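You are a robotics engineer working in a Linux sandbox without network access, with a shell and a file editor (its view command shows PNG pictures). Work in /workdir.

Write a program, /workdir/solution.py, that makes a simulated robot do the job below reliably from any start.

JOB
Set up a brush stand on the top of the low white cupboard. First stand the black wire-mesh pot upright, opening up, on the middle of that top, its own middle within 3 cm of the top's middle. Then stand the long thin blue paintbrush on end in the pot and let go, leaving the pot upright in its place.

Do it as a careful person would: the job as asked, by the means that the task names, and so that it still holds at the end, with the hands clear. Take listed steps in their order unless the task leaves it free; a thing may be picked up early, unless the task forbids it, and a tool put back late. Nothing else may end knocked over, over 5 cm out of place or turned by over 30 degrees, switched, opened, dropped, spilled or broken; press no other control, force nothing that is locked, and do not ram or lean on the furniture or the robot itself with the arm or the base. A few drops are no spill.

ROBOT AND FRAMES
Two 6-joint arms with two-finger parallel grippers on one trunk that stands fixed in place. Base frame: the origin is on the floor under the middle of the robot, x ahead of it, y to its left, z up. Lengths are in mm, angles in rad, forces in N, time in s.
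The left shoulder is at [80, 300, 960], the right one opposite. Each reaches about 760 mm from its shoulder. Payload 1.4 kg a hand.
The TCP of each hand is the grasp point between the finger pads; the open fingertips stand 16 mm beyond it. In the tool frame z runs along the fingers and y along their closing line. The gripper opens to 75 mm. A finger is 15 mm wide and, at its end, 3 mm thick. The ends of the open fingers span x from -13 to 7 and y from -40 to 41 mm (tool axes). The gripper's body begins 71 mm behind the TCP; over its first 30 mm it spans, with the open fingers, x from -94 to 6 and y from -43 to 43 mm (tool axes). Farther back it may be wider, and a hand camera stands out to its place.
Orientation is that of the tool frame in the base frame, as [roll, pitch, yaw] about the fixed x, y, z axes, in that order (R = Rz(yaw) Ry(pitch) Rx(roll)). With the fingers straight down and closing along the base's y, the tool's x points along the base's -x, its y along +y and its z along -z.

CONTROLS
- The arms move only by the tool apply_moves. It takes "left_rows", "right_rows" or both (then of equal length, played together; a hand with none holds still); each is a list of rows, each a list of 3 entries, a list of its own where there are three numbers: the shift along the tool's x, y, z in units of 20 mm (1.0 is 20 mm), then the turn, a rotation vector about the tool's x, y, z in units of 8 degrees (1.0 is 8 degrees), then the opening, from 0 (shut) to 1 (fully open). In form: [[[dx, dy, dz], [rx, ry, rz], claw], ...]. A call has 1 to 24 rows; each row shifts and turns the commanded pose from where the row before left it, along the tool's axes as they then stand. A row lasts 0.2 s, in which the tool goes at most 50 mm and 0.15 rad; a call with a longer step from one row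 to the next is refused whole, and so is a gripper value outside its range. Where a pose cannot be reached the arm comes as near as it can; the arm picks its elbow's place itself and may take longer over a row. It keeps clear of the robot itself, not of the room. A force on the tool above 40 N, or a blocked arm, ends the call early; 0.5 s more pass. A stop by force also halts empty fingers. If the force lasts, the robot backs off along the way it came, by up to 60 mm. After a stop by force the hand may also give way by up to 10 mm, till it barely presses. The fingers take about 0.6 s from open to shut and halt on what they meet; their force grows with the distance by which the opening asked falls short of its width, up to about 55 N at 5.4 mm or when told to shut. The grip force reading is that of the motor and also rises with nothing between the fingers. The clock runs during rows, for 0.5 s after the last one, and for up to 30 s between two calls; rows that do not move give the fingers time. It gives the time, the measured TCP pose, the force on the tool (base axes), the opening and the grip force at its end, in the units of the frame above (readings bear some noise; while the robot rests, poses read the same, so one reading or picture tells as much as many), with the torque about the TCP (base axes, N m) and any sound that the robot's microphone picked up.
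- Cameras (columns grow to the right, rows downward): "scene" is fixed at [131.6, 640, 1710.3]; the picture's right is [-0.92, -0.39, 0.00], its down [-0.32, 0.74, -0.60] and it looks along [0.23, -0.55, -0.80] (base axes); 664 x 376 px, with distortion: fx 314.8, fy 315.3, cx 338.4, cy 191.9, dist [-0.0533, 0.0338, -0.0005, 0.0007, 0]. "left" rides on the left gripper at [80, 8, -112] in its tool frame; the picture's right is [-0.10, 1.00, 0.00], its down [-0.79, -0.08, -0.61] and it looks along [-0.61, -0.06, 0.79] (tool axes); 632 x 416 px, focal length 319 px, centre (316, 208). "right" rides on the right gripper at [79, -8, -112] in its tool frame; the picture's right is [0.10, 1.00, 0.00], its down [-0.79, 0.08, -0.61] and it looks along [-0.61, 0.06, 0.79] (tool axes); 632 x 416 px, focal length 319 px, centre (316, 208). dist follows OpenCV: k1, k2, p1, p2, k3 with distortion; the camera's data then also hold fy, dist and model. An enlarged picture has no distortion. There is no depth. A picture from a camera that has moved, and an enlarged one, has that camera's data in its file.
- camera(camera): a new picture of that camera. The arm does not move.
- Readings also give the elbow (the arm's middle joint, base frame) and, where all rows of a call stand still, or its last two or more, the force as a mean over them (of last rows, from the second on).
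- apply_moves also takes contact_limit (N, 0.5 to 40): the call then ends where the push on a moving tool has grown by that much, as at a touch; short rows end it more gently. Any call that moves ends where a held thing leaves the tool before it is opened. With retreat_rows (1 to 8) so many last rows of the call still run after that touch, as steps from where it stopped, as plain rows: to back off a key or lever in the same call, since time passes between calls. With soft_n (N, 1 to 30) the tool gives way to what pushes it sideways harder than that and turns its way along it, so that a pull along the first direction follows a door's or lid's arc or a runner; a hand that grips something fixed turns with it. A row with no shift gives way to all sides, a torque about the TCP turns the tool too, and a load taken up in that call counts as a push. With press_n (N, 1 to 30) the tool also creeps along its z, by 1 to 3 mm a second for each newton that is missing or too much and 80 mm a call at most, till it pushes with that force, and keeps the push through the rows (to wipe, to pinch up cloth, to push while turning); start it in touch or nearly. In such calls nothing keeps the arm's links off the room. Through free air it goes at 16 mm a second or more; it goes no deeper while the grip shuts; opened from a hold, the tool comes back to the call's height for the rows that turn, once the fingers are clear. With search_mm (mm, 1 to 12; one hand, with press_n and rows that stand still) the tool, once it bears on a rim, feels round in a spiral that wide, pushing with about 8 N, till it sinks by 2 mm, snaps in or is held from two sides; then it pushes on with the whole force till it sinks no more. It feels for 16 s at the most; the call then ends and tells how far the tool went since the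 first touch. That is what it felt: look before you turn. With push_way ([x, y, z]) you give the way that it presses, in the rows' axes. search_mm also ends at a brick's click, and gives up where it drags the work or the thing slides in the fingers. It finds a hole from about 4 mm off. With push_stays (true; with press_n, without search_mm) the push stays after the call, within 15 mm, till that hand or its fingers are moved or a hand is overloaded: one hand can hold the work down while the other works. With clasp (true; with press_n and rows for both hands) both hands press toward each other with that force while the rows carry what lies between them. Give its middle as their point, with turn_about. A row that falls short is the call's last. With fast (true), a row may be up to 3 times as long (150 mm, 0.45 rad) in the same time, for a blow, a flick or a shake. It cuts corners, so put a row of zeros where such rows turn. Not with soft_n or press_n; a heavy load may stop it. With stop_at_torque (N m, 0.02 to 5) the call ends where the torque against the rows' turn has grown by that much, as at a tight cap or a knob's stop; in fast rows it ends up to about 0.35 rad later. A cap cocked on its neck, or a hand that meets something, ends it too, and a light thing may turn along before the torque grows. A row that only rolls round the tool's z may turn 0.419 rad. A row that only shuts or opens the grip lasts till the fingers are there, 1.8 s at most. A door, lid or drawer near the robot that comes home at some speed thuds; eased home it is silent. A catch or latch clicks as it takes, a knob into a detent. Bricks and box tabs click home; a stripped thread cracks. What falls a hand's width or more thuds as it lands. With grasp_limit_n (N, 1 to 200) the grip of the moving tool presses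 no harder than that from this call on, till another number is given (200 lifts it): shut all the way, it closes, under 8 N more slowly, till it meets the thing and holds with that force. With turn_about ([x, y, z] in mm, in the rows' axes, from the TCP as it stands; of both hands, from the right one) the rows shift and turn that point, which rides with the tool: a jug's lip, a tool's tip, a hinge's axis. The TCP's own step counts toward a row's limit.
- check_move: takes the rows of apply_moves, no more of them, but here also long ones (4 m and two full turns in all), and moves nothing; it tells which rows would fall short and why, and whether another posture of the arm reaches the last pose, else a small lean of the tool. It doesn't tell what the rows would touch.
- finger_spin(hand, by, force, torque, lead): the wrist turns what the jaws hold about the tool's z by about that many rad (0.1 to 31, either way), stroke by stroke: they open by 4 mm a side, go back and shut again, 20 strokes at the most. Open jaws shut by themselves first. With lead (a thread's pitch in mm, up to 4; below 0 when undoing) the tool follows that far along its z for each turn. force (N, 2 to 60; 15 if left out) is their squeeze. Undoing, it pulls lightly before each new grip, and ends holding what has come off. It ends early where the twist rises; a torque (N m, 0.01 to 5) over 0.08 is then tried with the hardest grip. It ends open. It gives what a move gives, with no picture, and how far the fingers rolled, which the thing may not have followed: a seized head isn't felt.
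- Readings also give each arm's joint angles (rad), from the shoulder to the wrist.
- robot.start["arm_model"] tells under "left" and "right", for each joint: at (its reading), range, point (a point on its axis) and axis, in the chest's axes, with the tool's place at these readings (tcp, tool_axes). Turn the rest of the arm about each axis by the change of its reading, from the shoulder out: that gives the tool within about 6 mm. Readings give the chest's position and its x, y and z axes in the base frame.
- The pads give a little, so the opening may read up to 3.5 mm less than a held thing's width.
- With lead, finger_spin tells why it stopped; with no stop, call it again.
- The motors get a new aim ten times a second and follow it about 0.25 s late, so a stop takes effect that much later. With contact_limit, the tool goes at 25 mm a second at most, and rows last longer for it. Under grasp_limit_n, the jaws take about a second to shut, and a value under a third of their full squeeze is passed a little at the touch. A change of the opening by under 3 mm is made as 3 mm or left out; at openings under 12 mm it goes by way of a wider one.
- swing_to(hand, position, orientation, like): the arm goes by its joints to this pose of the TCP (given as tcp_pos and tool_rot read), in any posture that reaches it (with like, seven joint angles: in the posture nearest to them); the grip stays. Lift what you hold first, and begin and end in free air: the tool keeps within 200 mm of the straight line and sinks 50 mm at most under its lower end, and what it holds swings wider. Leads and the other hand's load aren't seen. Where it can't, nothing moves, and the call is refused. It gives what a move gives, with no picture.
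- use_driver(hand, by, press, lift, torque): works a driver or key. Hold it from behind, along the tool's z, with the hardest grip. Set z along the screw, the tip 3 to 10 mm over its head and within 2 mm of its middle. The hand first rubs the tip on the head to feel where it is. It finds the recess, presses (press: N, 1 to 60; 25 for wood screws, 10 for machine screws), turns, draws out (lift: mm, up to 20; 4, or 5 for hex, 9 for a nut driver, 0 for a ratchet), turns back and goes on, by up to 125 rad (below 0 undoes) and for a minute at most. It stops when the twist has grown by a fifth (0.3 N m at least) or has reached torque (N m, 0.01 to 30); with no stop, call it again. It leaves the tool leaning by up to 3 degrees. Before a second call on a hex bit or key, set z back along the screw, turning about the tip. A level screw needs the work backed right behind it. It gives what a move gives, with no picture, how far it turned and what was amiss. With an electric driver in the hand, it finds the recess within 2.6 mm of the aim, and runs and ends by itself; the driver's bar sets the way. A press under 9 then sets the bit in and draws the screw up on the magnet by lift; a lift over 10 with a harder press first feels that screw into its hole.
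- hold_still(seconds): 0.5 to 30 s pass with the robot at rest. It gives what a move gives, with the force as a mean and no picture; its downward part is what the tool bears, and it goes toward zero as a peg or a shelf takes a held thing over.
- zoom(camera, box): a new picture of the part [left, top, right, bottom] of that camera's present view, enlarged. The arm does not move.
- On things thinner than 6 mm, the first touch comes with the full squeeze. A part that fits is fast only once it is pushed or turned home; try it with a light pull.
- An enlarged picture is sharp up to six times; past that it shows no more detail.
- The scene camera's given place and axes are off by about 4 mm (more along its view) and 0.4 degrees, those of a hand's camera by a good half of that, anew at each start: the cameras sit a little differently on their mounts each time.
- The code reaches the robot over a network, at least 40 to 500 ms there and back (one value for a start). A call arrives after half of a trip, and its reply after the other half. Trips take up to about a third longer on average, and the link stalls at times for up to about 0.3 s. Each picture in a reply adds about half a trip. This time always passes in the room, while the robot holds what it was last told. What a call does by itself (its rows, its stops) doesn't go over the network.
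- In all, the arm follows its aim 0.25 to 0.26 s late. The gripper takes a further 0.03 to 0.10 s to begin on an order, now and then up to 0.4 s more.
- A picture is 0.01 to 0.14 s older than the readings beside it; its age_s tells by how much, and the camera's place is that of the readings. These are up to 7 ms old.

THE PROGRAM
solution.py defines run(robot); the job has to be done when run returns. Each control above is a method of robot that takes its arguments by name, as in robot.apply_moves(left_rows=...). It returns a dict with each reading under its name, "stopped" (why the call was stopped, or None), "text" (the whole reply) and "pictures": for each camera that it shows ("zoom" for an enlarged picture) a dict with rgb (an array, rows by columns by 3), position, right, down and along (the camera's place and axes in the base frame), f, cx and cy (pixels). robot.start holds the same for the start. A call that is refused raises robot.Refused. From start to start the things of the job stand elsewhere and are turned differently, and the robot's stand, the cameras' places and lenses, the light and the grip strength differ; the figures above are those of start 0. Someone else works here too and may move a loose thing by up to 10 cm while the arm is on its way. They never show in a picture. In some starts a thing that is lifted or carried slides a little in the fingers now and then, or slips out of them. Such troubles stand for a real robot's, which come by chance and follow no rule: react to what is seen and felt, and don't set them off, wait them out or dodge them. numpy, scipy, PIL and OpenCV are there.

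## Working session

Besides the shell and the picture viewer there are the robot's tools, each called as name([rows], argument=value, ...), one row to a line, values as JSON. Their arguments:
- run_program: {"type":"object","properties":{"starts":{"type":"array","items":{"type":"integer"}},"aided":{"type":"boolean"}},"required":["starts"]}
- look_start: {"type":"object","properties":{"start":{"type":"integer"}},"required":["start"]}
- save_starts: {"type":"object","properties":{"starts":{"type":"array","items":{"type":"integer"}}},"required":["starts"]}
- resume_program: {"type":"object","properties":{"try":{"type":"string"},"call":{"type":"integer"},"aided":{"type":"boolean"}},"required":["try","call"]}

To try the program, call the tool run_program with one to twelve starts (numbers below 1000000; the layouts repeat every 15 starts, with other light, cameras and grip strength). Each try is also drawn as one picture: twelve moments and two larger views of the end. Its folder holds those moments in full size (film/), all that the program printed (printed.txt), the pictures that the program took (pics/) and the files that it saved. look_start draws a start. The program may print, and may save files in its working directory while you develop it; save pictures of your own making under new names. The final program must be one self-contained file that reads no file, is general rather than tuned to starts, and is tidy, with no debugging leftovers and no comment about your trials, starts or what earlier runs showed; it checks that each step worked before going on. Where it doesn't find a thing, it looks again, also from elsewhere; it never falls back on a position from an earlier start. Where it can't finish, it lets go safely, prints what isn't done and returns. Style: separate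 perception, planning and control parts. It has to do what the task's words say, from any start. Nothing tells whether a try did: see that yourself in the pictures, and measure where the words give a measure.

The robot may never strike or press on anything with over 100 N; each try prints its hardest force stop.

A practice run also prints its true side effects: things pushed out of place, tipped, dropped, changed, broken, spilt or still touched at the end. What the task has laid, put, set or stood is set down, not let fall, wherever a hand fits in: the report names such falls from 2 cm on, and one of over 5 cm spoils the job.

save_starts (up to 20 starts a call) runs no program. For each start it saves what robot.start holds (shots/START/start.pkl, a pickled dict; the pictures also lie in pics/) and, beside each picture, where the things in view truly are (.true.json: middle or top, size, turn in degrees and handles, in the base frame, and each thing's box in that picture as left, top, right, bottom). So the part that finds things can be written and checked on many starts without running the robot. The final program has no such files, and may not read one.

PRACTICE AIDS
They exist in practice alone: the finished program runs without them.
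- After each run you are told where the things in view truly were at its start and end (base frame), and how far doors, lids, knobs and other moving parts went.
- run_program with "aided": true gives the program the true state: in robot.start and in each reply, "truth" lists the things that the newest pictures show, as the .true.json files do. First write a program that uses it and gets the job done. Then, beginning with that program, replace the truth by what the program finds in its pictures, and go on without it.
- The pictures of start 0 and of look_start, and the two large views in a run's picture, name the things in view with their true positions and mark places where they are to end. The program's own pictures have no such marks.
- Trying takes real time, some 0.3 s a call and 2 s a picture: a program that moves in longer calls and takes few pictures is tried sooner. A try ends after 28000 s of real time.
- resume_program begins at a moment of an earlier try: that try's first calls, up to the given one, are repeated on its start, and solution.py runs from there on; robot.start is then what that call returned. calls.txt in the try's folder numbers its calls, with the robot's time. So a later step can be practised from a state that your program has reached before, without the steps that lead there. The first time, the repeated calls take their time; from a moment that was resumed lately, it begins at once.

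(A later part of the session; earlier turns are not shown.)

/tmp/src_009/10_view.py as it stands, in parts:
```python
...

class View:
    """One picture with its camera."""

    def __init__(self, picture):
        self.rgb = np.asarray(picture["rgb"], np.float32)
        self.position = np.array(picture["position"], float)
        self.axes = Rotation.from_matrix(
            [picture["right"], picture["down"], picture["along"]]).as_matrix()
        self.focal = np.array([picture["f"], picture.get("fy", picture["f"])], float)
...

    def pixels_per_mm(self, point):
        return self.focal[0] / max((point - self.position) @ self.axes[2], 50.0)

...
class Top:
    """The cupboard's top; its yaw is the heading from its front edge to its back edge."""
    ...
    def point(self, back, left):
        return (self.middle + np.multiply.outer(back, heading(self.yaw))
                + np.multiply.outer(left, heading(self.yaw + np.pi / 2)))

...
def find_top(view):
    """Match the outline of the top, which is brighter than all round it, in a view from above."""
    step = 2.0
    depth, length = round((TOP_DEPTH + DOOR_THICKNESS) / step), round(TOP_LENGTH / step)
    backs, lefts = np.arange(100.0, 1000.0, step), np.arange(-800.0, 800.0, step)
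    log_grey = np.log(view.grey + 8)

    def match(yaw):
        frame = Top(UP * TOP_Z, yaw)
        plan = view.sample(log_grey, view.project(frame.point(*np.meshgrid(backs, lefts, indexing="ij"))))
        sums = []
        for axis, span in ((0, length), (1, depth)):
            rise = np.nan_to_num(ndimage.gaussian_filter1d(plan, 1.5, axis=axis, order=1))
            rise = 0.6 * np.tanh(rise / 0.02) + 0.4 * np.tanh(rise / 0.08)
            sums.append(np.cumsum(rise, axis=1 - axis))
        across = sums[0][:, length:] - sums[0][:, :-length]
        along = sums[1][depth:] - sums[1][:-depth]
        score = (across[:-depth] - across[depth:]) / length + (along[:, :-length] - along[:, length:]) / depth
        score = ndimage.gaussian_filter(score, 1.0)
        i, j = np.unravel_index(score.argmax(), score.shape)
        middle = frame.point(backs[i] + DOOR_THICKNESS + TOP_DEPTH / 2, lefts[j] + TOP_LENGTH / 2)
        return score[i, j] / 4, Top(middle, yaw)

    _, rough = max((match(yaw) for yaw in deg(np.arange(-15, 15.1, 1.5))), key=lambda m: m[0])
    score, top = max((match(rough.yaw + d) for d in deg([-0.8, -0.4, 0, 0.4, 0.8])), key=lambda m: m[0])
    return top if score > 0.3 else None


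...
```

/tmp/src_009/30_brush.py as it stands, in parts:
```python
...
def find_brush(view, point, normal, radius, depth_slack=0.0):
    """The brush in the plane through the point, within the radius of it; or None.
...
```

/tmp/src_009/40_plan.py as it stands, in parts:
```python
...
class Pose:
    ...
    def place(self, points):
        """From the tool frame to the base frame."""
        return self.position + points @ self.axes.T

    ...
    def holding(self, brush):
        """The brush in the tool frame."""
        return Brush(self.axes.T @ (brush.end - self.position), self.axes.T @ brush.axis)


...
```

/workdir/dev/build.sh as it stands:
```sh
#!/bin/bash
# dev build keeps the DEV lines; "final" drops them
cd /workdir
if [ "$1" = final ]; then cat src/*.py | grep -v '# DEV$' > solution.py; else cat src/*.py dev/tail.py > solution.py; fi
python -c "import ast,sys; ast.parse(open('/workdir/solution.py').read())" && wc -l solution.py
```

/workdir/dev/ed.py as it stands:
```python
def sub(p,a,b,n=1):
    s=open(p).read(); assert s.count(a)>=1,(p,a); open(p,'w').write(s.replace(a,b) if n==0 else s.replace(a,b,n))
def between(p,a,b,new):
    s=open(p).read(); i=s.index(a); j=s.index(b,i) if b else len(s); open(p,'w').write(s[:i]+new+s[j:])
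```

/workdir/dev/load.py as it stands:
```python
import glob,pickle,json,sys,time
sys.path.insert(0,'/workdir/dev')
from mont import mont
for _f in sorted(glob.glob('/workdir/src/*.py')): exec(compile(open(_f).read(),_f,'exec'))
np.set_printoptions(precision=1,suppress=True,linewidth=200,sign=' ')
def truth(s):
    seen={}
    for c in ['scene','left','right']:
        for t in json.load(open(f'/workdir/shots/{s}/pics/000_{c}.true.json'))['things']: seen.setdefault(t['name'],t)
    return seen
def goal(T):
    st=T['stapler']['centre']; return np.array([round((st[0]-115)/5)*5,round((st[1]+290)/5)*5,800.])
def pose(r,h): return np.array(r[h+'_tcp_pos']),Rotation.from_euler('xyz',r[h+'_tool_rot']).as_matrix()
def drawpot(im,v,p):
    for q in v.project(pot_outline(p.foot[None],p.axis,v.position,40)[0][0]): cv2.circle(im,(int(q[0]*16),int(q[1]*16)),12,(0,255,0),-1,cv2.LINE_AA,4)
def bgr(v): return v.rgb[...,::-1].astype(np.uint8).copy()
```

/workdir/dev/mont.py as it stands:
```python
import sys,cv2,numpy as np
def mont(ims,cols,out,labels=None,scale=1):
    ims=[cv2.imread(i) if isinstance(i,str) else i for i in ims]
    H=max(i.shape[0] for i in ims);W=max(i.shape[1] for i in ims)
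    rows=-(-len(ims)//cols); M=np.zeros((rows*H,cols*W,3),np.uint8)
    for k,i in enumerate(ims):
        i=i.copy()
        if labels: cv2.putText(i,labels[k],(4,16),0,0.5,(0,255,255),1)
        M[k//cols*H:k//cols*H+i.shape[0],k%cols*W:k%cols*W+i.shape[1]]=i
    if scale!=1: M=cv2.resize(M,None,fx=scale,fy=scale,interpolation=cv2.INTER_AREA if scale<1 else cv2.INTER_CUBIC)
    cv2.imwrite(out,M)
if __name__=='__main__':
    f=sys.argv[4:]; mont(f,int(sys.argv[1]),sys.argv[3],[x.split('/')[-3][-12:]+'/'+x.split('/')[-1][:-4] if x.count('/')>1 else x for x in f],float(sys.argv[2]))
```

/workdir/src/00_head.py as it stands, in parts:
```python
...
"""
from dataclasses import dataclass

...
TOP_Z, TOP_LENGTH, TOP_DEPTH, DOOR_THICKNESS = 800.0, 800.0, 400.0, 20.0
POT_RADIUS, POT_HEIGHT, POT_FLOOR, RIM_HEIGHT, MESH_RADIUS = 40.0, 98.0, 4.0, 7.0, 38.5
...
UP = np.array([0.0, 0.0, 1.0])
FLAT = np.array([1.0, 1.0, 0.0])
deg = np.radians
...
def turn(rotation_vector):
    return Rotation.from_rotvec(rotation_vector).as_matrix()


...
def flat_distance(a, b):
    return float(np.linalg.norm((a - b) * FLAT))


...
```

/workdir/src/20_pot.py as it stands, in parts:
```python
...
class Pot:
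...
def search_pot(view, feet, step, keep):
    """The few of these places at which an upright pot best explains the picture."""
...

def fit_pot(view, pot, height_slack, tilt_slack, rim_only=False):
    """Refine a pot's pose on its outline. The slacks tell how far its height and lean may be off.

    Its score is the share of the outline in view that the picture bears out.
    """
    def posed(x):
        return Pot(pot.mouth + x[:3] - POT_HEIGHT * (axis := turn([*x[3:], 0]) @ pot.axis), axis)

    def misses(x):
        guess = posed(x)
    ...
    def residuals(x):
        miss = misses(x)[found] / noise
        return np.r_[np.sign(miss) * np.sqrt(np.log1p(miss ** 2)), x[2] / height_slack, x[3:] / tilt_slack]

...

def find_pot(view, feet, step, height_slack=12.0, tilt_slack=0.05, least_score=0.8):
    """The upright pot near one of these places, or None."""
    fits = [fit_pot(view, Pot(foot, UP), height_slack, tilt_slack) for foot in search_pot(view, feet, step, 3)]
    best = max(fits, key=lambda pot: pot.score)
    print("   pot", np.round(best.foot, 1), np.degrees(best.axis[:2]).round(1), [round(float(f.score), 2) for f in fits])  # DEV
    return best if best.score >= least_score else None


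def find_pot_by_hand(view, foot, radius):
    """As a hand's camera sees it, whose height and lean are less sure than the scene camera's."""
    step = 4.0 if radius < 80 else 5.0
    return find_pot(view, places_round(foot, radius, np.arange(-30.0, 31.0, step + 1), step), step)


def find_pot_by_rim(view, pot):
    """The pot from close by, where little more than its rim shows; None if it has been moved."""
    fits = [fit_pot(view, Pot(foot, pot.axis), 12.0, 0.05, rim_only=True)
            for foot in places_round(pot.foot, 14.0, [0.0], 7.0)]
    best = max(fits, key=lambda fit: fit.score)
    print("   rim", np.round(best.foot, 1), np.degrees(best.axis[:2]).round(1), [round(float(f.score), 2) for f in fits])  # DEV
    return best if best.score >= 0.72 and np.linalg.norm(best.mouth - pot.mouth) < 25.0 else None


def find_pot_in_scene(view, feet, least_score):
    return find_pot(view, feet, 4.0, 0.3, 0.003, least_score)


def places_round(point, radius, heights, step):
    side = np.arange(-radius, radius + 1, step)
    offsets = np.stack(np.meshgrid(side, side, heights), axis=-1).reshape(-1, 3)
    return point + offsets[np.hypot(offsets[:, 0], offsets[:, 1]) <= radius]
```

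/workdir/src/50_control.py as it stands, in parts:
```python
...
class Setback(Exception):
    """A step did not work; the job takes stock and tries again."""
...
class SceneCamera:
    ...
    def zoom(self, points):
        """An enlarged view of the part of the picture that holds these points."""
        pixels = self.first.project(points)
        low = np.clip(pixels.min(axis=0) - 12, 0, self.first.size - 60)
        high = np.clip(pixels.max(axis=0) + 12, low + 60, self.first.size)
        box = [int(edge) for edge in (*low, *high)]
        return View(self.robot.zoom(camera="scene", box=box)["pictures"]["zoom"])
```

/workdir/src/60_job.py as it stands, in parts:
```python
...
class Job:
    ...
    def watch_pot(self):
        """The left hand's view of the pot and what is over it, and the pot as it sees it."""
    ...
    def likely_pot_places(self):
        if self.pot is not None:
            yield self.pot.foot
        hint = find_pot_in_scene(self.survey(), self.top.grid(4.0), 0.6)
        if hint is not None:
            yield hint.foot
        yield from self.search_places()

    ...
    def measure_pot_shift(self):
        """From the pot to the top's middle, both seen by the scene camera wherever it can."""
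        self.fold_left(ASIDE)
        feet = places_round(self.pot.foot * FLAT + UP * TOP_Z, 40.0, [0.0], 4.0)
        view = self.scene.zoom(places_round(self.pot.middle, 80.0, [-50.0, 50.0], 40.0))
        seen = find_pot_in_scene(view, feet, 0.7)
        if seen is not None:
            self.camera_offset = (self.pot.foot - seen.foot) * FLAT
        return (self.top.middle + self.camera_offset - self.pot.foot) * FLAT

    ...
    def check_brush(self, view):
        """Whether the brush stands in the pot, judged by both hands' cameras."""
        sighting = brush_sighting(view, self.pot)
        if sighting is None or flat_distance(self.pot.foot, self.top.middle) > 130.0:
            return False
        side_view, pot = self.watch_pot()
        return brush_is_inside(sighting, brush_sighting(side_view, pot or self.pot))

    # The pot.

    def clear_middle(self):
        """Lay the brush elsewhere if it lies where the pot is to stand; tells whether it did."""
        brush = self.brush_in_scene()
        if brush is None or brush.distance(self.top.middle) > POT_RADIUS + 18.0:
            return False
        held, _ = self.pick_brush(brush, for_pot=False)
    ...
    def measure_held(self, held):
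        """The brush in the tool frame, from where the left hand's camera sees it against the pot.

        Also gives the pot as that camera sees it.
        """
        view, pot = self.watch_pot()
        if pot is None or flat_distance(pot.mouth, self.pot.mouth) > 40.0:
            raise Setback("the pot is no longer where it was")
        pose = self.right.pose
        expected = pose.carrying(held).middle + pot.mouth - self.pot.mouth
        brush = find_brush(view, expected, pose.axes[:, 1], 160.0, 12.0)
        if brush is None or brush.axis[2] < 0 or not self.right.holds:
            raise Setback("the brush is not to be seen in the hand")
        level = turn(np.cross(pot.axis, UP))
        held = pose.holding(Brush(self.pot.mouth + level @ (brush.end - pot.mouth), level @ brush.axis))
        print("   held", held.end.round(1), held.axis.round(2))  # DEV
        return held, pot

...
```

```bash
cd /workdir; python - <<'EOF'
exec(open('dev/ed.py').read())
p='src/10_view.py'
sub(p,'''    def pixels_per_mm(self, point):''','''    def onto_top(self, point):
        """The point, moved along its line of sight to the height of the cupboard's top."""
        return self.position + (point - self.position) * (TOP_Z - self.position[2]) / (point[2] - self.position[2])

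    def aligned(self, seen, known):
        """This view with its camera so placed that the pot it has seen stands upright on the known one."""
        level = turn(np.cross(seen.axis, UP))
        view = copy(self)
        view.position, view.axes = known.mouth + level @ (self.position - seen.mouth), self.axes @ level.T
        return view

    def pixels_per_mm(self, point):''')
sub(p,'''    def match(yaw):
        frame = Top(UP * TOP_Z, yaw)
''','''    def match(yaw, height_error=0.0):
        frame = Top(UP * (TOP_Z + height_error), yaw)
''')
sub(p,'''        return score[i, j] / 4, Top(middle, yaw)
''','''        return score[i, j] / 4, Top(view.onto_top(middle), yaw)
''')
sub(p,'''    score, top = max((match(rough.yaw + d) for d in deg([-0.8, -0.4, 0, 0.4, 0.8])), key=lambda m: m[0])
''','''    score, top = max((match(rough.yaw + deg(turned), error) for turned in (-1.0, -0.5, 0.0, 0.5, 1.0)
                      for error in np.arange(-24.0, 33.0, 8.0)), key=lambda m: m[0])
''')
sub('src/00_head.py','from dataclasses import','from copy import copy\nfrom dataclasses import')
p='src/20_pot.py'
between(p,'def find_pot(view','def find_pot_by_hand','''def find_pot(view, feet, step, tilt_slack, least_score):
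    """The upright pot near one of these places, or None."""
    fits = [fit_pot(view, Pot(foot, UP), tilt_slack) for foot in search_pot(view, feet, step, 3)]
    best = max(fits, key=lambda pot: pot.score)
    print("   pot", np.round(best.foot, 1), np.degrees(best.axis[:2]).round(1), [round(float(f.score), 2) for f in fits])  # DEV
    return best if best.score >= least_score else None


''')
sub(p,'''    return find_pot(view, places_round(foot, radius, np.arange(-30.0, 31.0, step + 1), step), step)''','''    feet = places_round(foot, radius, np.arange(-30.0, 31.0, step + 1), step)
    return find_pot(view, feet, step, HAND_TILT_SLACK, 0.8)''')
sub(p,'Pot(foot, pot.axis), 12.0, 0.05, rim_only=True)','Pot(foot, pot.axis), HAND_TILT_SLACK, rim_only=True)')
sub(p,'''    return find_pot(view, feet, 4.0, 0.3, 0.003, least_score)
''','''    """Where on the top the scene camera sees the pot's foot, or None."""
    pot = find_pot(view, feet, 4.0, SCENE_TILT_SLACK, least_score)
    return None if pot is None else view.onto_top(pot.foot)
''')
sub(p,'def fit_pot(view, pot, height_slack, tilt_slack, rim_only=False):','def fit_pot(view, pot, tilt_slack, rim_only=False):')
sub(p,"The slacks tell how far its height and lean may be off.","The slack tells how far its lean may be off.")
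sub(p,'x[2] / height_slack','x[2] / HEIGHT_SLACK')
sub('src/10_view.py','''class View:''','''# How far a camera's given pose may put a thing off in height and in lean.
HEIGHT_SLACK, HAND_TILT_SLACK, SCENE_TILT_SLACK = 12.0, 0.05, 0.005


class View:''')
p='src/60_job.py'
sub(p,'''        if hint is not None:
            yield hint.foot
''','''        if hint is not None:
            yield hint
''')
between(p,'''        feet = places_round(self.pot.foot * FLAT''','''        return (self.top.middle + self.camera_offset''','''        expected = (self.pot.foot - self.camera_offset) * FLAT + UP * TOP_Z
        view = self.scene.zoom(places_round(expected, 80.0, [0.0, POT_HEIGHT], 40.0))
        for radius, least_score in ((70.0, 0.6), (16.0, 0.35)):
            seen = find_pot_in_scene(view, places_round(expected, radius, [0.0], 4.0), least_score)
            if seen is not None:
                print("   scene", (seen - self.top.middle).round(1), "offset", ((self.pot.foot - seen) * FLAT).round(1))  # DEV
                self.camera_offset = (self.pot.foot - seen) * FLAT
                break
''')
between(p,'''        view, pot = self.watch_pot()
        if pot is None or flat''','''        print("   held"''','''        view, pot = self.watch_pot()
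        if pot is None or flat_distance(pot.mouth, self.pot.mouth) > 55.0:
            raise Setback("the pot is no longer where it was")
        pose = self.right.pose
        between_fingers = pose.place(held.middle * [1, 0, 1])
        brush = find_brush(view.aligned(pot, self.pot), between_fingers, pose.axes[:, 1], 160.0, 6.0)
        if brush is None or brush.axis[2] < 0 or not self.right.holds:
            raise Setback("the brush is not to be seen in the hand")
        held = pose.holding(brush)
''')
EOF
cat > dev/t_scene.py <<'EOF'
exec(open('/workdir/dev/load.py').read())
import re,io,contextlib,subprocess
from multiprocessing import Pool
def loadv(f):
    d=json.load(open(f+'.json')); d['rgb']=cv2.imread(f+'.png')[...,::-1]; return View(d)
TR={'010_start16':(4,-1),'010_start18':(0,-6),'010_start19':(5,-1),'010_start20':(-1,2),'010_start22':(6,5),'010_start24':(-7,-4),'010_start25':(12,-2),'010_start26':(0,9),'010_start27':(1,-3),'010_start28':(2,-3),'010_start29':(10,-1),'010_start21':(11,10),'011_start8':(-4,5),'011_start26':(1,11)}
def one(r):
    R='/workdir/runs/'+r
    t=time.time(); top=find_top(loadv(sorted(glob.glob(R+'/pics/*_scene.png'))[1][:-4])); t=time.time()-t
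    old=re.search(r'top (\[.*?\])',open(R+'/detail.txt').read()).group(1)
    v=loadv(sorted(glob.glob(R+'/pics/*_zoom.png'))[-1][:-4])
    with contextlib.redirect_stdout(io.StringIO()) as s: p=find_pot_in_scene(v,places_round(top.middle,70.,[0.],4.),0.0)
    return f'{r} {t:.1f}s top {top.middle} old {old} err {(p-top.middle)[:2]-TR[r]} {s.getvalue().strip()}'
with Pool(2) as p:
    for o in p.map(one,TR): print(o)
EOF
OMP_NUM_THREADS=1 python dev/t_scene.py
```

```text
010_start16 8.2s top [ 568.  104.  800.] old [568. 104. 800.] err [ 0.4 -0.7] pot [ 566.   107.8  810.5] [-0.4  0.3] [0.98, 0.31, 0.98]
010_start18 7.7s top [ 518.  100.  800.] old [518. 100. 800.] err [-1.1 -0.6] pot [ 515.    97.9  805.1] [-0.1  0. ] [0.69, 0.37, 0.14]
010_start19 6.8s top [ 519.9  104.2  800. ] old [518. 102. 800.] err [-0.4 -0.5] pot [ 524.5  101.7  798.8] [-0.1  0. ] [0.48, 0.16, 0.48]
010_start20 5.7s top [ 508.   98.  800.] old [508.  98. 800.] err [ 1.2  0.4] pot [ 509.   108.9  810. ] [-0.1  0.3] [0.66, 0.56, 0.29]
010_start22 8.4s top [ 518.4   96.7  800. ] old [518.  98. 800.] err [-1.4  2. ] pot [ 521.9  117.1  820.6] [-0.1  0.1] [0.53, 0.54, 0.26]
010_start24 5.0s top [ 560.7   93.1  800. ] old [561.3  95.9 800. ] err [-1.   2.3] pot [ 551.2   97.3  808.1] [-0.   0.2] [0.62, 0.38, 0.19]
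010_start25 7.5s top [ 514.   48.  800.] old [514.  48. 800.] err [-0.6  0.4] pot [ 521.1   53.7  811.6] [-0.3  0.4] [0.97, 0.97, 0.97]
010_start26 4.8s top [ 456.  156.  800.] old [456. 156. 800.] err [-0.  -0.6] pot [ 449.3  159.8  827.9] [-0.2 -0.4] [0.81, 0.6, 0.81]
010_start27 4.4s top [ 501.3  149.6  800. ] old [503.1 150.5 800. ] err [ 2.2  2.1] pot [ 504.9  155.1  808.8] [ 0.1  0.1] [0.7, 0.16, 0.7]
010_start28 4.8s top [ 517.    51.8  800. ] old [517.3  53.2 800. ] err [-0.6  1.2] pot [ 514.8   61.6  819.6] [-0.1  0.5] [0.99, 0.99, 0.99]
010_start29 4.5s top [ 470.  160.  800.] old [470. 160. 800.] err [-0.6  0.3] pot [ 476.   168.7  815.1] [-0.2  0.4] [1.0, 1.0, 1.0]
010_start21 4.6s top [ 470.3   76.9  800. ] old [470.  80. 800.] err [-0.1  2. ] pot [ 473.9  106.8  826.2] [-0.2  0.4] [0.85, 0.85, 0.36]
011_start8 4.3s top [ 570.8  143.   800. ] old [571. 144. 800.] err [ 0.4  1.9] pot [ 568.1  158.1  812.9] [-0.1  0.5] [0.84, 0.84, 0.84]
011_start26 4.3s top [ 456.  156.  800.] old [456. 156. 800.] err [ 0.6 -1.4] pot [ 450.8  160.9  828.2] [-0.2 -0.4] [0.81, 0.57, 0.81]
```

```bash
cd /workdir; python dev/t_rim.py | cut -c1-60 | head -3; dev/build.sh
```

```text
009_start8 15   rim [ 578.9 -126.1  798.1] [ 1.6  1. ] [0.88
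009_start8 18   rim [ 579.7 -126.4  798.3] [ 1.5  0.9] [0.92
009_start8 26   rim [ 579.2 -125.7  798.2] [ 1.6  0.9] [0.87
1317 solution.py
```

run_program(starts=[30,32,34,36,37,38,41,42,43,44,47,49])

```text
start 30: the program ran to its end; ended at 129 s after 64 calls; force stops 0; side effects: none; picture: runs/012_start30/film.png
truly, at the start (base frame, mm): pen pot middle [548.0, -107.0, 849.0], turned -81.0 degrees; craft cupboard top top [515.0, 100.0, 800.0], turned -90.0 degrees; fine brush middle [488.0, -37.0, 805.0], turned 1.0 degrees; desk lamp middle [540.0, 329.0, 1028.0], turned -140.0 degrees; desk lamp switch middle [551.0, 244.0, 822.0], slid to -0.0 (shut 0.0, open 2.0); stapler arm middle [630.0, -191.0, 841.0], turned to -0.0 degrees (shut 0.0, open 9.0); stapler middle [630.0, -190.0, 816.0], turned -90.0 degrees; desk lamp plug middle [708.0, -120.0, 950.0], turned -90.0 degrees; desk lamp cord middle [680.0, -10.0, 821.0]
truly, at the end (base frame, mm): pen pot middle [520.0, 108.0, 849.0], turned -60.0 degrees; craft cupboard top top [515.0, 100.0, 800.0], turned -90.0 degrees; fine brush middle [539.0, 130.0, 897.0], turned 47.0 degrees; stapler arm middle [630.0, -191.0, 841.0], turned to -0.0 degrees (shut 0.0, open 9.0); stapler middle [630.0, -190.0, 816.0], turned -90.0 degrees; desk lamp plug middle [708.0, -120.0, 950.0], turned -90.0 degrees
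truly, parts that move: desk lamp switch slides from 0 (shut) to 2 (open) mm: -0 at the start, -0 to -0 on the way, -0 at the end; stapler arm turns from 0 (shut) to 9 (open) degrees: -0 at the start, -0 to -0 on the way, -0 at the end; right craft cupboard door turns from 0 (shut) to 108 (open) degrees: 0 at the start, 0 to 0 on the way, 0 at the end
The pot is 214 mm from the middle of the top.
The pot is 7 mm from the middle of the top.
The pot is 8 mm from the middle of the top.
Done: the pot stands on the middle of the top with the brush in it.

start 32: the program ran to its end; ended at 157 s after 99 calls; force stops 0; side effects: none; picture: runs/012_start32/film.png
truly, at the start (base frame, mm): pen pot middle [504.0, -170.0, 849.0], turned 142.0 degrees; craft cupboard top top [565.0, 100.0, 800.0], turned -90.0 degrees; fine brush middle [486.0, -30.0, 805.0], turned 179.0 degrees; desk lamp switch middle [601.0, 244.0, 822.0], slid to -0.0 (shut 0.0, open 2.0); desk lamp middle [590.0, 329.0, 1028.0], turned -140.0 degrees; stapler arm middle [680.0, -191.0, 841.0], turned to -0.0 degrees (shut 0.0, open 9.0); stapler middle [680.0, -190.0, 816.0], turned -90.0 degrees; desk lamp plug middle [758.0, -120.0, 950.0], turned -90.0 degrees; left craft cupboard door middle [354.0, 299.0, 441.0], turned to 0.0 degrees (shut 0.0, open 108.0); desk lamp cord middle [730.0, -10.0, 821.0]
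truly, at the end (base frame, mm): pen pot middle [562.0, 101.0, 849.0], turned 167.0 degrees; craft cupboard top top [565.0, 100.0, 800.0], turned -90.0 degrees; fine brush middle [583.0, 123.0, 897.0], turned 36.0 degrees; stapler arm middle [680.0, -191.0, 841.0], turned to -0.0 degrees (shut 0.0, open 9.0); stapler middle [680.0, -190.0, 816.0], turned -90.0 degrees
truly, parts that move: desk lamp switch slides from 0 (shut) to 2 (open) mm: -0 at the start, -0 to -0 on the way, -0 at the end; stapler arm turns from 0 (shut) to 9 (open) degrees: -0 at the start, -0 to -0 on the way, -0 at the end; left craft cupboard door turns from 0 (shut) to 108 (open) degrees: 0 at the start, 0 to 0 on the way, 0 at the end; right craft cupboard door turns from 0 (shut) to 108 (open) degrees: 0 at the start, 0 to 0 on the way, 0 at the end
The pot is 276 mm from the middle of the top.
The pot is 6 mm from the middle of the top.
The pot is 3 mm from the middle of the top.
Done: the pot stands on the middle of the top with the brush in it.

start 34: the program ran to its end; ended at 161 s after 91 calls; force stops 0; side effects: none; picture: runs/012_start34/film.png
truly, at the start (base frame, mm): pen pot middle [548.0, -108.0, 849.0], turned 4.0 degrees; craft cupboard top top [515.0, 100.0, 800.0], turned -90.0 degrees; fine brush middle [418.0, -211.0, 805.0], turned 177.0 degrees; desk lamp middle [540.0, 329.0, 1028.0], turned -140.0 degrees; desk lamp switch middle [551.0, 244.0, 822.0], slid to -0.0 (shut 0.0, open 2.0); stapler arm middle [630.0, -191.0, 841.0], turned to -0.0 degrees (shut 0.0, open 9.0); stapler middle [630.0, -190.0, 816.0], turned -90.0 degrees; desk lamp plug middle [708.0, -120.0, 950.0], turned -90.0 degrees; desk lamp cord middle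 [680.0, -10.0, 821.0]
truly, at the end (base frame, mm): pen pot middle [520.0, 95.0, 849.0], turned 23.0 degrees; craft cupboard top top [515.0, 100.0, 800.0], turned -90.0 degrees; fine brush middle [538.0, 120.0, 897.0], turned 42.0 degrees; stapler arm middle [630.0, -191.0, 841.0], turned to -0.0 degrees (shut 0.0, open 9.0); stapler middle [630.0, -190.0, 816.0], turned -90.0 degrees; desk lamp plug middle [708.0, -120.0, 950.0], turned -90.0 degrees
truly, parts that move: desk lamp switch slides from 0 (shut) to 2 (open) mm: -0 at the start, -0 to -0 on the way, -0 at the end; stapler arm turns from 0 (shut) to 9 (open) degrees: -0 at the start, -0 to -0 on the way, -0 at the end; right craft cupboard door turns from 0 (shut) to 108 (open) degrees: 0 at the start, 0 to 0 on the way, 0 at the end
The pot is 209 mm from the middle of the top.
The pot is 7 mm from the middle of the top.
The pot is 7 mm from the middle of the top.
Done: the pot stands on the middle of the top with the brush in it.

start 36: the program ran to its end; ended at 121 s after 60 calls; force stops 0; side effects: none; picture: runs/012_start36/film.png
truly, at the start (base frame, mm): pen pot middle [459.0, -239.0, 849.0], turned 40.0 degrees; craft cupboard top top [465.0, 100.0, 800.0], turned -90.0 degrees; fine brush middle [289.0, -124.0, 805.0], turned -77.0 degrees; desk lamp middle [490.0, 329.0, 1028.0], turned -140.0 degrees; desk lamp switch middle [501.0, 244.0, 822.0], slid to -0.0 (shut 0.0, open 2.0); stapler arm middle [580.0, -191.0, 841.0], turned to -0.0 degrees (shut 0.0, open 9.0); stapler middle [580.0, -190.0, 816.0], turned -90.0 degrees; desk lamp plug middle [658.0, -120.0, 950.0], turned -90.0 degrees; desk lamp cord middle [630.0, -10.0, 821.0]
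truly, at the end (base frame, mm): pen pot middle [476.0, 100.0, 849.0], turned 71.0 degrees; craft cupboard top top [465.0, 100.0, 800.0], turned -90.0 degrees; fine brush middle [490.0, 126.0, 897.0], turned 52.0 degrees; stapler arm middle [580.0, -191.0, 841.0], turned to -0.0 degrees (shut 0.0, open 9.0); stapler middle [580.0, -190.0, 816.0], turned -90.0 degrees; desk lamp plug middle [658.0, -120.0, 950.0], turned -90.0 degrees
truly, parts that move: desk lamp switch slides from 0 (shut) to 2 (open) mm: -0 at the start, -0 to -0 on the way, -0 at the end; stapler arm turns from 0 (shut) to 9 (open) degrees: -0 at the start, -0 to -0 on the way, -0 at the end; right craft cupboard door turns from 0 (shut) to 108 (open) degrees: 0 at the start, 0 to 0 on the way, 0 at the end
The pot is 340 mm from the middle of the top.
The pot is 10 mm from the middle of the top.
The pot is 10 mm from the middle of the top.
Done: the pot stands on the middle of the top with the brush in it.

start 37: the program ran to its end; ended at 162 s after 99 calls; force stops 0; side effects: none; picture: runs/012_start37/film.png
truly, at the start (base frame, mm): pen pot middle [546.0, -169.0, 849.0], turned 103.0 degrees; craft cupboard top top [515.0, 100.0, 800.0], turned -90.0 degrees; fine brush middle [416.0, -100.0, 805.0], turned -119.0 degrees; desk lamp middle [540.0, 329.0, 1028.0], turned -140.0 degrees; desk lamp switch middle [551.0, 244.0, 822.0], slid to -0.0 (shut 0.0, open 2.0); stapler arm middle [630.0, -191.0, 841.0], turned to -0.0 degrees (shut 0.0, open 9.0); stapler middle [630.0, -190.0, 816.0], turned -90.0 degrees; desk lamp plug middle [708.0, -120.0, 950.0], turned -90.0 degrees; desk lamp cord middle [680.0, -10.0, 821.0]
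truly, at the end (base frame, mm): pen pot middle [527.0, 102.0, 849.0], turned 101.0 degrees; craft cupboard top top [515.0, 100.0, 800.0], turned -90.0 degrees; fine brush middle [551.0, 119.0, 897.0], turned 31.0 degrees; stapler arm middle [630.0, -191.0, 841.0], turned to -0.0 degrees (shut 0.0, open 9.0); stapler middle [630.0, -190.0, 816.0], turned -90.0 degrees; desk lamp plug middle [708.0, -120.0, 950.0], turned -90.0 degrees
truly, parts that move: desk lamp switch slides from 0 (shut) to 2 (open) mm: -0 at the start, -0 to -0 on the way, -0 at the end; stapler arm turns from 0 (shut) to 9 (open) degrees: -0 at the start, -0 to -0 on the way, -0 at the end; right craft cupboard door turns from 0 (shut) to 108 (open) degrees: 0 at the start, 0 to 0 on the way, 0 at the end
The pot is 267 mm from the middle of the top.
Setback: the pot is no longer where it was.
The pot is 216 mm from the middle of the top.
The pot is 10 mm from the middle of the top.
The pot is 10 mm from the middle of the top.
Done: the pot stands on the middle of the top with the brush in it.

start 38: the program ran to its end; ended at 127 s after 61 calls; force stops 0; side effects: none; picture: runs/012_start38/film.png
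truly, at the start (base frame, mm): pen pot middle [583.0, -121.0, 849.0], turned -129.0 degrees; craft cupboard top top [565.0, 150.0, 800.0], turned -90.0 degrees; fine brush middle [476.0, -158.0, 805.0], turned 90.0 degrees; desk lamp switch middle [601.0, 294.0, 822.0], slid to -0.0 (shut 0.0, open 2.0); desk lamp middle [590.0, 379.0, 1028.0], turned -140.0 degrees; stapler middle [680.0, -140.0, 816.0], turned -90.0 degrees; stapler arm middle [680.0, -141.0, 841.0], turned to -0.0 degrees (shut 0.0, open 9.0); desk lamp plug middle [758.0, -70.0, 950.0], turned -90.0 degrees; desk lamp cord middle [730.0, 40.0, 821.0]
truly, at the end (base frame, mm): pen pot middle [568.0, 151.0, 849.0], turned -107.0 degrees; craft cupboard top top [565.0, 150.0, 800.0], turned -90.0 degrees; fine brush middle [590.0, 170.0, 897.0], turned 41.0 degrees; stapler arm middle [680.0, -141.0, 841.0], turned to -0.0 degrees (shut 0.0, open 9.0); stapler middle [680.0, -140.0, 816.0], turned -90.0 degrees
truly, parts that move: desk lamp switch slides from 0 (shut) to 2 (open) mm: -0 at the start, -0 to -0 on the way, -0 at the end; stapler arm turns from 0 (shut) to 9 (open) degrees: -0 at the start, -0 to -0 on the way, -0 at the end; right craft cupboard door turns from 0 (shut) to 108 (open) degrees: 0 at the start, 0 to 0 on the way, 0 at the end
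The pot is 269 mm from the middle of the top.
The pot is 3 mm from the middle of the top.
The pot is 3 mm from the middle of the top.
Done: the pot stands on the middle of the top with the brush in it.

start 41: the program ran to its end; ended at 177 s after 94 calls; force stops 0; side effects: none; picture: runs/012_start41/film.png
truly, at the start (base frame, mm): pen pot middle [520.0, 16.0, 849.0], turned 150.0 degrees; craft cupboard top top [465.0, 150.0, 800.0], turned -90.0 degrees; fine brush middle [353.0, -63.0, 805.0], turned -105.0 degrees; desk lamp switch middle [501.0, 294.0, 822.0], slid to -0.0 (shut 0.0, open 2.0); desk lamp middle [490.0, 379.0, 1028.0], turned -140.0 degrees; stapler middle [580.0, -140.0, 816.0], turned -90.0 degrees; stapler arm middle [580.0, -141.0, 841.0], turned to -0.0 degrees (shut 0.0, open 9.0); desk lamp plug middle [658.0, -70.0, 950.0], turned -90.0 degrees; desk lamp cord middle [630.0, 40.0, 821.0]
truly, at the end (base frame, mm): pen pot middle [469.0, 161.0, 849.0], turned 163.0 degrees; craft cupboard top top [465.0, 150.0, 800.0], turned -90.0 degrees; fine brush middle [488.0, 184.0, 897.0], turned 58.0 degrees; stapler arm middle [580.0, -141.0, 841.0], turned to -0.0 degrees (shut 0.0, open 9.0); stapler middle [580.0, -140.0, 816.0], turned -90.0 degrees; desk lamp plug middle [658.0, -70.0, 950.0], turned -90.0 degrees; desk lamp middle [490.0, 379.0, 1028.0], turned -140.0 degrees
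truly, parts that move: desk lamp switch slides from 0 (shut) to 2 (open) mm: -0 at the start, -0 to -0 on the way, -0 at the end; stapler arm turns from 0 (shut) to 9 (open) degrees: -0 at the start, -0 to -0 on the way, -0 at the end; right craft cupboard door turns from 0 (shut) to 108 (open) degrees: 0 at the start, 0 to 0 on the way, 0 at the end
The pot is 145 mm from the middle of the top.
The pot is 10 mm from the middle of the top.
The pot is 15 mm from the middle of the top.
Done: the pot stands on the middle of the top with the brush in it.

start 42: the program ran to its end; ended at 118 s after 63 calls; force stops 0; side effects: none; picture: runs/012_start42/film.png
truly, at the start (base frame, mm): pen pot middle [467.0, 30.0, 849.0], turned -3.0 degrees; craft cupboard top top [515.0, 150.0, 800.0], turned -90.0 degrees; fine brush middle [365.0, -146.0, 805.0], turned 110.0 degrees; desk lamp switch middle [551.0, 294.0, 822.0], slid to -0.0 (shut 0.0, open 2.0); desk lamp middle [540.0, 379.0, 1028.0], turned -140.0 degrees; stapler middle [630.0, -140.0, 816.0], turned -90.0 degrees; stapler arm middle [630.0, -141.0, 841.0], turned to -0.0 degrees (shut 0.0, open 9.0); desk lamp plug middle [708.0, -70.0, 950.0], turned -90.0 degrees; desk lamp cord middle [680.0, 40.0, 821.0]
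truly, at the end (base frame, mm): pen pot middle [514.0, 150.0, 849.0], turned 6.0 degrees; craft cupboard top top [515.0, 150.0, 800.0], turned -90.0 degrees; fine brush middle [531.0, 174.0, 897.0], turned 49.0 degrees; stapler arm middle [630.0, -141.0, 841.0], turned to -0.0 degrees (shut 0.0, open 9.0); stapler middle [630.0, -140.0, 816.0], turned -90.0 degrees
truly, parts that move: desk lamp switch slides from 0 (shut) to 2 (open) mm: -0 at the start, -0 to -0 on the way, -0 at the end; stapler arm turns from 0 (shut) to 9 (open) degrees: -0 at the start, -0 to -0 on the way, -0 at the end; right craft cupboard door turns from 0 (shut) to 108 (open) degrees: 0 at the start, 0 to 0 on the way, 0 at the end
The pot is 129 mm from the middle of the top.
The pot is 2 mm from the middle of the top.
The pot is 1 mm from the middle of the top.
Done: the pot stands on the middle of the top with the brush in it.

start 43: the program ran to its end; ended at 142 s after 71 calls; force stops 0; side effects: none; picture: runs/012_start43/film.png
truly, at the start (base frame, mm): pen pot middle [591.0, -85.0, 849.0], turned -173.0 degrees; fine brush middle [369.0, -167.0, 805.0], turned -87.0 degrees; stapler arm middle [630.0, -241.0, 841.0], turned to -0.0 degrees (shut 0.0, open 9.0); stapler middle [630.0, -240.0, 816.0], turned -90.0 degrees; desk lamp middle [540.0, 279.0, 1028.0], turned -140.0 degrees; desk lamp plug middle [708.0, -170.0, 950.0], turned -90.0 degrees; desk lamp cord middle [680.0, -60.0, 821.0]; left craft cupboard door middle [304.0, 249.0, 441.0], turned to 0.0 degrees (shut 0.0, open 108.0)
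truly, at the end (base frame, mm): pen pot middle [523.0, 51.0, 849.0], turned -163.0 degrees; craft cupboard top top [515.0, 50.0, 800.0], turned -90.0 degrees; fine brush middle [542.0, 74.0, 897.0], turned 48.0 degrees; stapler arm middle [630.0, -241.0, 841.0], turned to -0.0 degrees (shut 0.0, open 9.0); stapler middle [630.0, -240.0, 816.0], turned -90.0 degrees; desk lamp plug middle [708.0, -170.0, 950.0], turned -90.0 degrees
truly, parts that move: stapler arm turns from 0 (shut) to 9 (open) degrees: -0 at the start, -0 to -0 on the way, -0 at the end; left craft cupboard door turns from 0 (shut) to 108 (open) degrees: 0 at the start, 0 to 0 on the way, 0 at the end; desk lamp switch slides from 0 (shut) to 2 (open) mm: -0 at the start, -0 to -0 on the way, -0 at the end; right craft cupboard door turns from 0 (shut) to 108 (open) degrees: 0 at the start, 0 to 0 on the way, 0 at the end
The pot is 155 mm from the middle of the top.
The pot is 9 mm from the middle of the top.
Setback: the brush is no longer where it was.
The pot is 9 mm from the middle of the top.
The pot is 9 mm from the middle of the top.
Done: the pot stands on the middle of the top with the brush in it.

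start 44: the program ran to its end; ended at 193 s after 98 calls; force stops 0; side effects: none; picture: runs/012_start44/film.png
truly, at the start (base frame, mm): pen pot middle [465.0, -137.0, 849.0], turned 17.0 degrees; craft cupboard top top [465.0, 150.0, 800.0], turned -90.0 degrees; fine brush middle [366.0, -22.0, 805.0], turned -87.0 degrees; desk lamp switch middle [501.0, 294.0, 822.0], slid to -0.0 (shut 0.0, open 2.0); desk lamp middle [490.0, 379.0, 1028.0], turned -140.0 degrees; stapler middle [580.0, -140.0, 816.0], turned -90.0 degrees; stapler arm middle [580.0, -141.0, 841.0], turned to -0.0 degrees (shut 0.0, open 9.0); desk lamp plug middle [658.0, -70.0, 950.0], turned -90.0 degrees; desk lamp cord middle [630.0, 40.0, 821.0]
truly, at the end (base frame, mm): pen pot middle [475.0, 155.0, 849.0], turned 25.0 degrees; craft cupboard top top [465.0, 150.0, 800.0], turned -90.0 degrees; fine brush middle [496.0, 175.0, 897.0], turned 50.0 degrees; stapler arm middle [580.0, -141.0, 841.0], turned to -0.0 degrees (shut 0.0, open 9.0); stapler middle [580.0, -140.0, 816.0], turned -90.0 degrees; desk lamp plug middle [658.0, -70.0, 950.0], turned -90.0 degrees; desk lamp middle [490.0, 379.0, 1028.0], turned -140.0 degrees
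truly, parts that move: desk lamp switch slides from 0 (shut) to 2 (open) mm: -0 at the start, -0 to -0 on the way, -0 at the end; stapler arm turns from 0 (shut) to 9 (open) degrees: -0 at the start, -0 to -0 on the way, -0 at the end; right craft cupboard door turns from 0 (shut) to 108 (open) degrees: 0 at the start, 0 to 0 on the way, 0 at the end
The pot is 287 mm from the middle of the top.
Setback: the pot is no longer where it was.
The pot is 232 mm from the middle of the top.
The pot is 12 mm from the middle of the top.
The pot is 12 mm from the middle of the top.
Done: the pot stands on the middle of the top with the brush in it.

start 47: the program ran to its end; ended at 155 s after 92 calls; force stops 0; side effects: none; picture: runs/012_start47/film.png
truly, at the start (base frame, mm): pen pot middle [504.0, -170.0, 849.0], turned 142.0 degrees; craft cupboard top top [565.0, 100.0, 800.0], turned -90.0 degrees; fine brush middle [486.0, -30.0, 805.0], turned 179.0 degrees; desk lamp switch middle [601.0, 244.0, 822.0], slid to -0.0 (shut 0.0, open 2.0); desk lamp middle [590.0, 329.0, 1028.0], turned -140.0 degrees; stapler arm middle [680.0, -191.0, 841.0], turned to -0.0 degrees (shut 0.0, open 9.0); stapler middle [680.0, -190.0, 816.0], turned -90.0 degrees; desk lamp plug middle [758.0, -120.0, 950.0], turned -90.0 degrees; left craft cupboard door middle [354.0, 299.0, 441.0], turned to 0.0 degrees (shut 0.0, open 108.0); desk lamp cord middle [730.0, -10.0, 821.0]
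truly, at the end (base frame, mm): pen pot middle [557.0, 98.0, 849.0], turned 166.0 degrees; craft cupboard top top [565.0, 100.0, 800.0], turned -90.0 degrees; fine brush middle [580.0, 119.0, 897.0], turned 34.0 degrees; stapler arm middle [680.0, -191.0, 841.0], turned to -0.0 degrees (shut 0.0, open 9.0); stapler middle [680.0, -190.0, 816.0], turned -90.0 degrees
truly, parts that move: desk lamp switch slides from 0 (shut) to 2 (open) mm: -0 at the start, -0 to -0 on the way, -0 at the end; stapler arm turns from 0 (shut) to 9 (open) degrees: -0 at the start, -0 to -0 on the way, -0 at the end; left craft cupboard door turns from 0 (shut) to 108 (open) degrees: 0 at the start, 0 to 0 on the way, 0 at the end; right craft cupboard door turns from 0 (shut) to 108 (open) degrees: 0 at the start, 0 to 0 on the way, 0 at the end
The pot is 276 mm from the middle of the top.
The pot is 4 mm from the middle of the top.
The pot is 7 mm from the middle of the top.
Done: the pot stands on the middle of the top with the brush in it.

start 49: the program ran to its end; ended at 175 s after 104 calls; force stops 0; side effects: none; picture: runs/012_start49/film.png
truly, at the start (base frame, mm): pen pot middle [548.0, -108.0, 849.0], turned 4.0 degrees; craft cupboard top top [515.0, 100.0, 800.0], turned -90.0 degrees; fine brush middle [418.0, -211.0, 805.0], turned 177.0 degrees; desk lamp middle [540.0, 329.0, 1028.0], turned -140.0 degrees; desk lamp switch middle [551.0, 244.0, 822.0], slid to -0.0 (shut 0.0, open 2.0); stapler arm middle [630.0, -191.0, 841.0], turned to -0.0 degrees (shut 0.0, open 9.0); stapler middle [630.0, -190.0, 816.0], turned -90.0 degrees; desk lamp plug middle [708.0, -120.0, 950.0], turned -90.0 degrees; desk lamp cord middle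 [680.0, -10.0, 821.0]
truly, at the end (base frame, mm): pen pot middle [520.0, 99.0, 849.0], turned 12.0 degrees; craft cupboard top top [515.0, 100.0, 800.0], turned -90.0 degrees; fine brush middle [542.0, 118.0, 897.0], turned 41.0 degrees; stapler arm middle [630.0, -191.0, 841.0], turned to -0.0 degrees (shut 0.0, open 9.0); stapler middle [630.0, -190.0, 816.0], turned -90.0 degrees; desk lamp plug middle [708.0, -120.0, 950.0], turned -90.0 degrees
truly, parts that move: desk lamp switch slides from 0 (shut) to 2 (open) mm: -0 at the start, -0 to -0 on the way, -0 at the end; stapler arm turns from 0 (shut) to 9 (open) degrees: -0 at the start, -0 to -0 on the way, -0 at the end; right craft cupboard door turns from 0 (shut) to 108 (open) degrees: 0 at the start, 0 to 0 on the way, 0 at the end
The pot is 212 mm from the middle of the top.
  41.0 r go<move_pot to [538, 75, 925] err [9, -33, 14] Fz 0 w 0.0 lag [3.1, 6.6, -8.8, 5.0, -0.8, -0.3] ['stopped in row 10 (right hand): the held thing left the tool; the commanded pose is now the measured one']
Setback: the right arm was stopped: stopped in row 10 (right hand): the held thing left the tool; the commanded pose is now the measured one.
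The pot is 110 mm from the middle of the top.
The pot is 4 mm from the middle of the top.
The pot is 4 mm from the middle of the top.
Done: the pot stands on the middle of the top with the brush in it.
```

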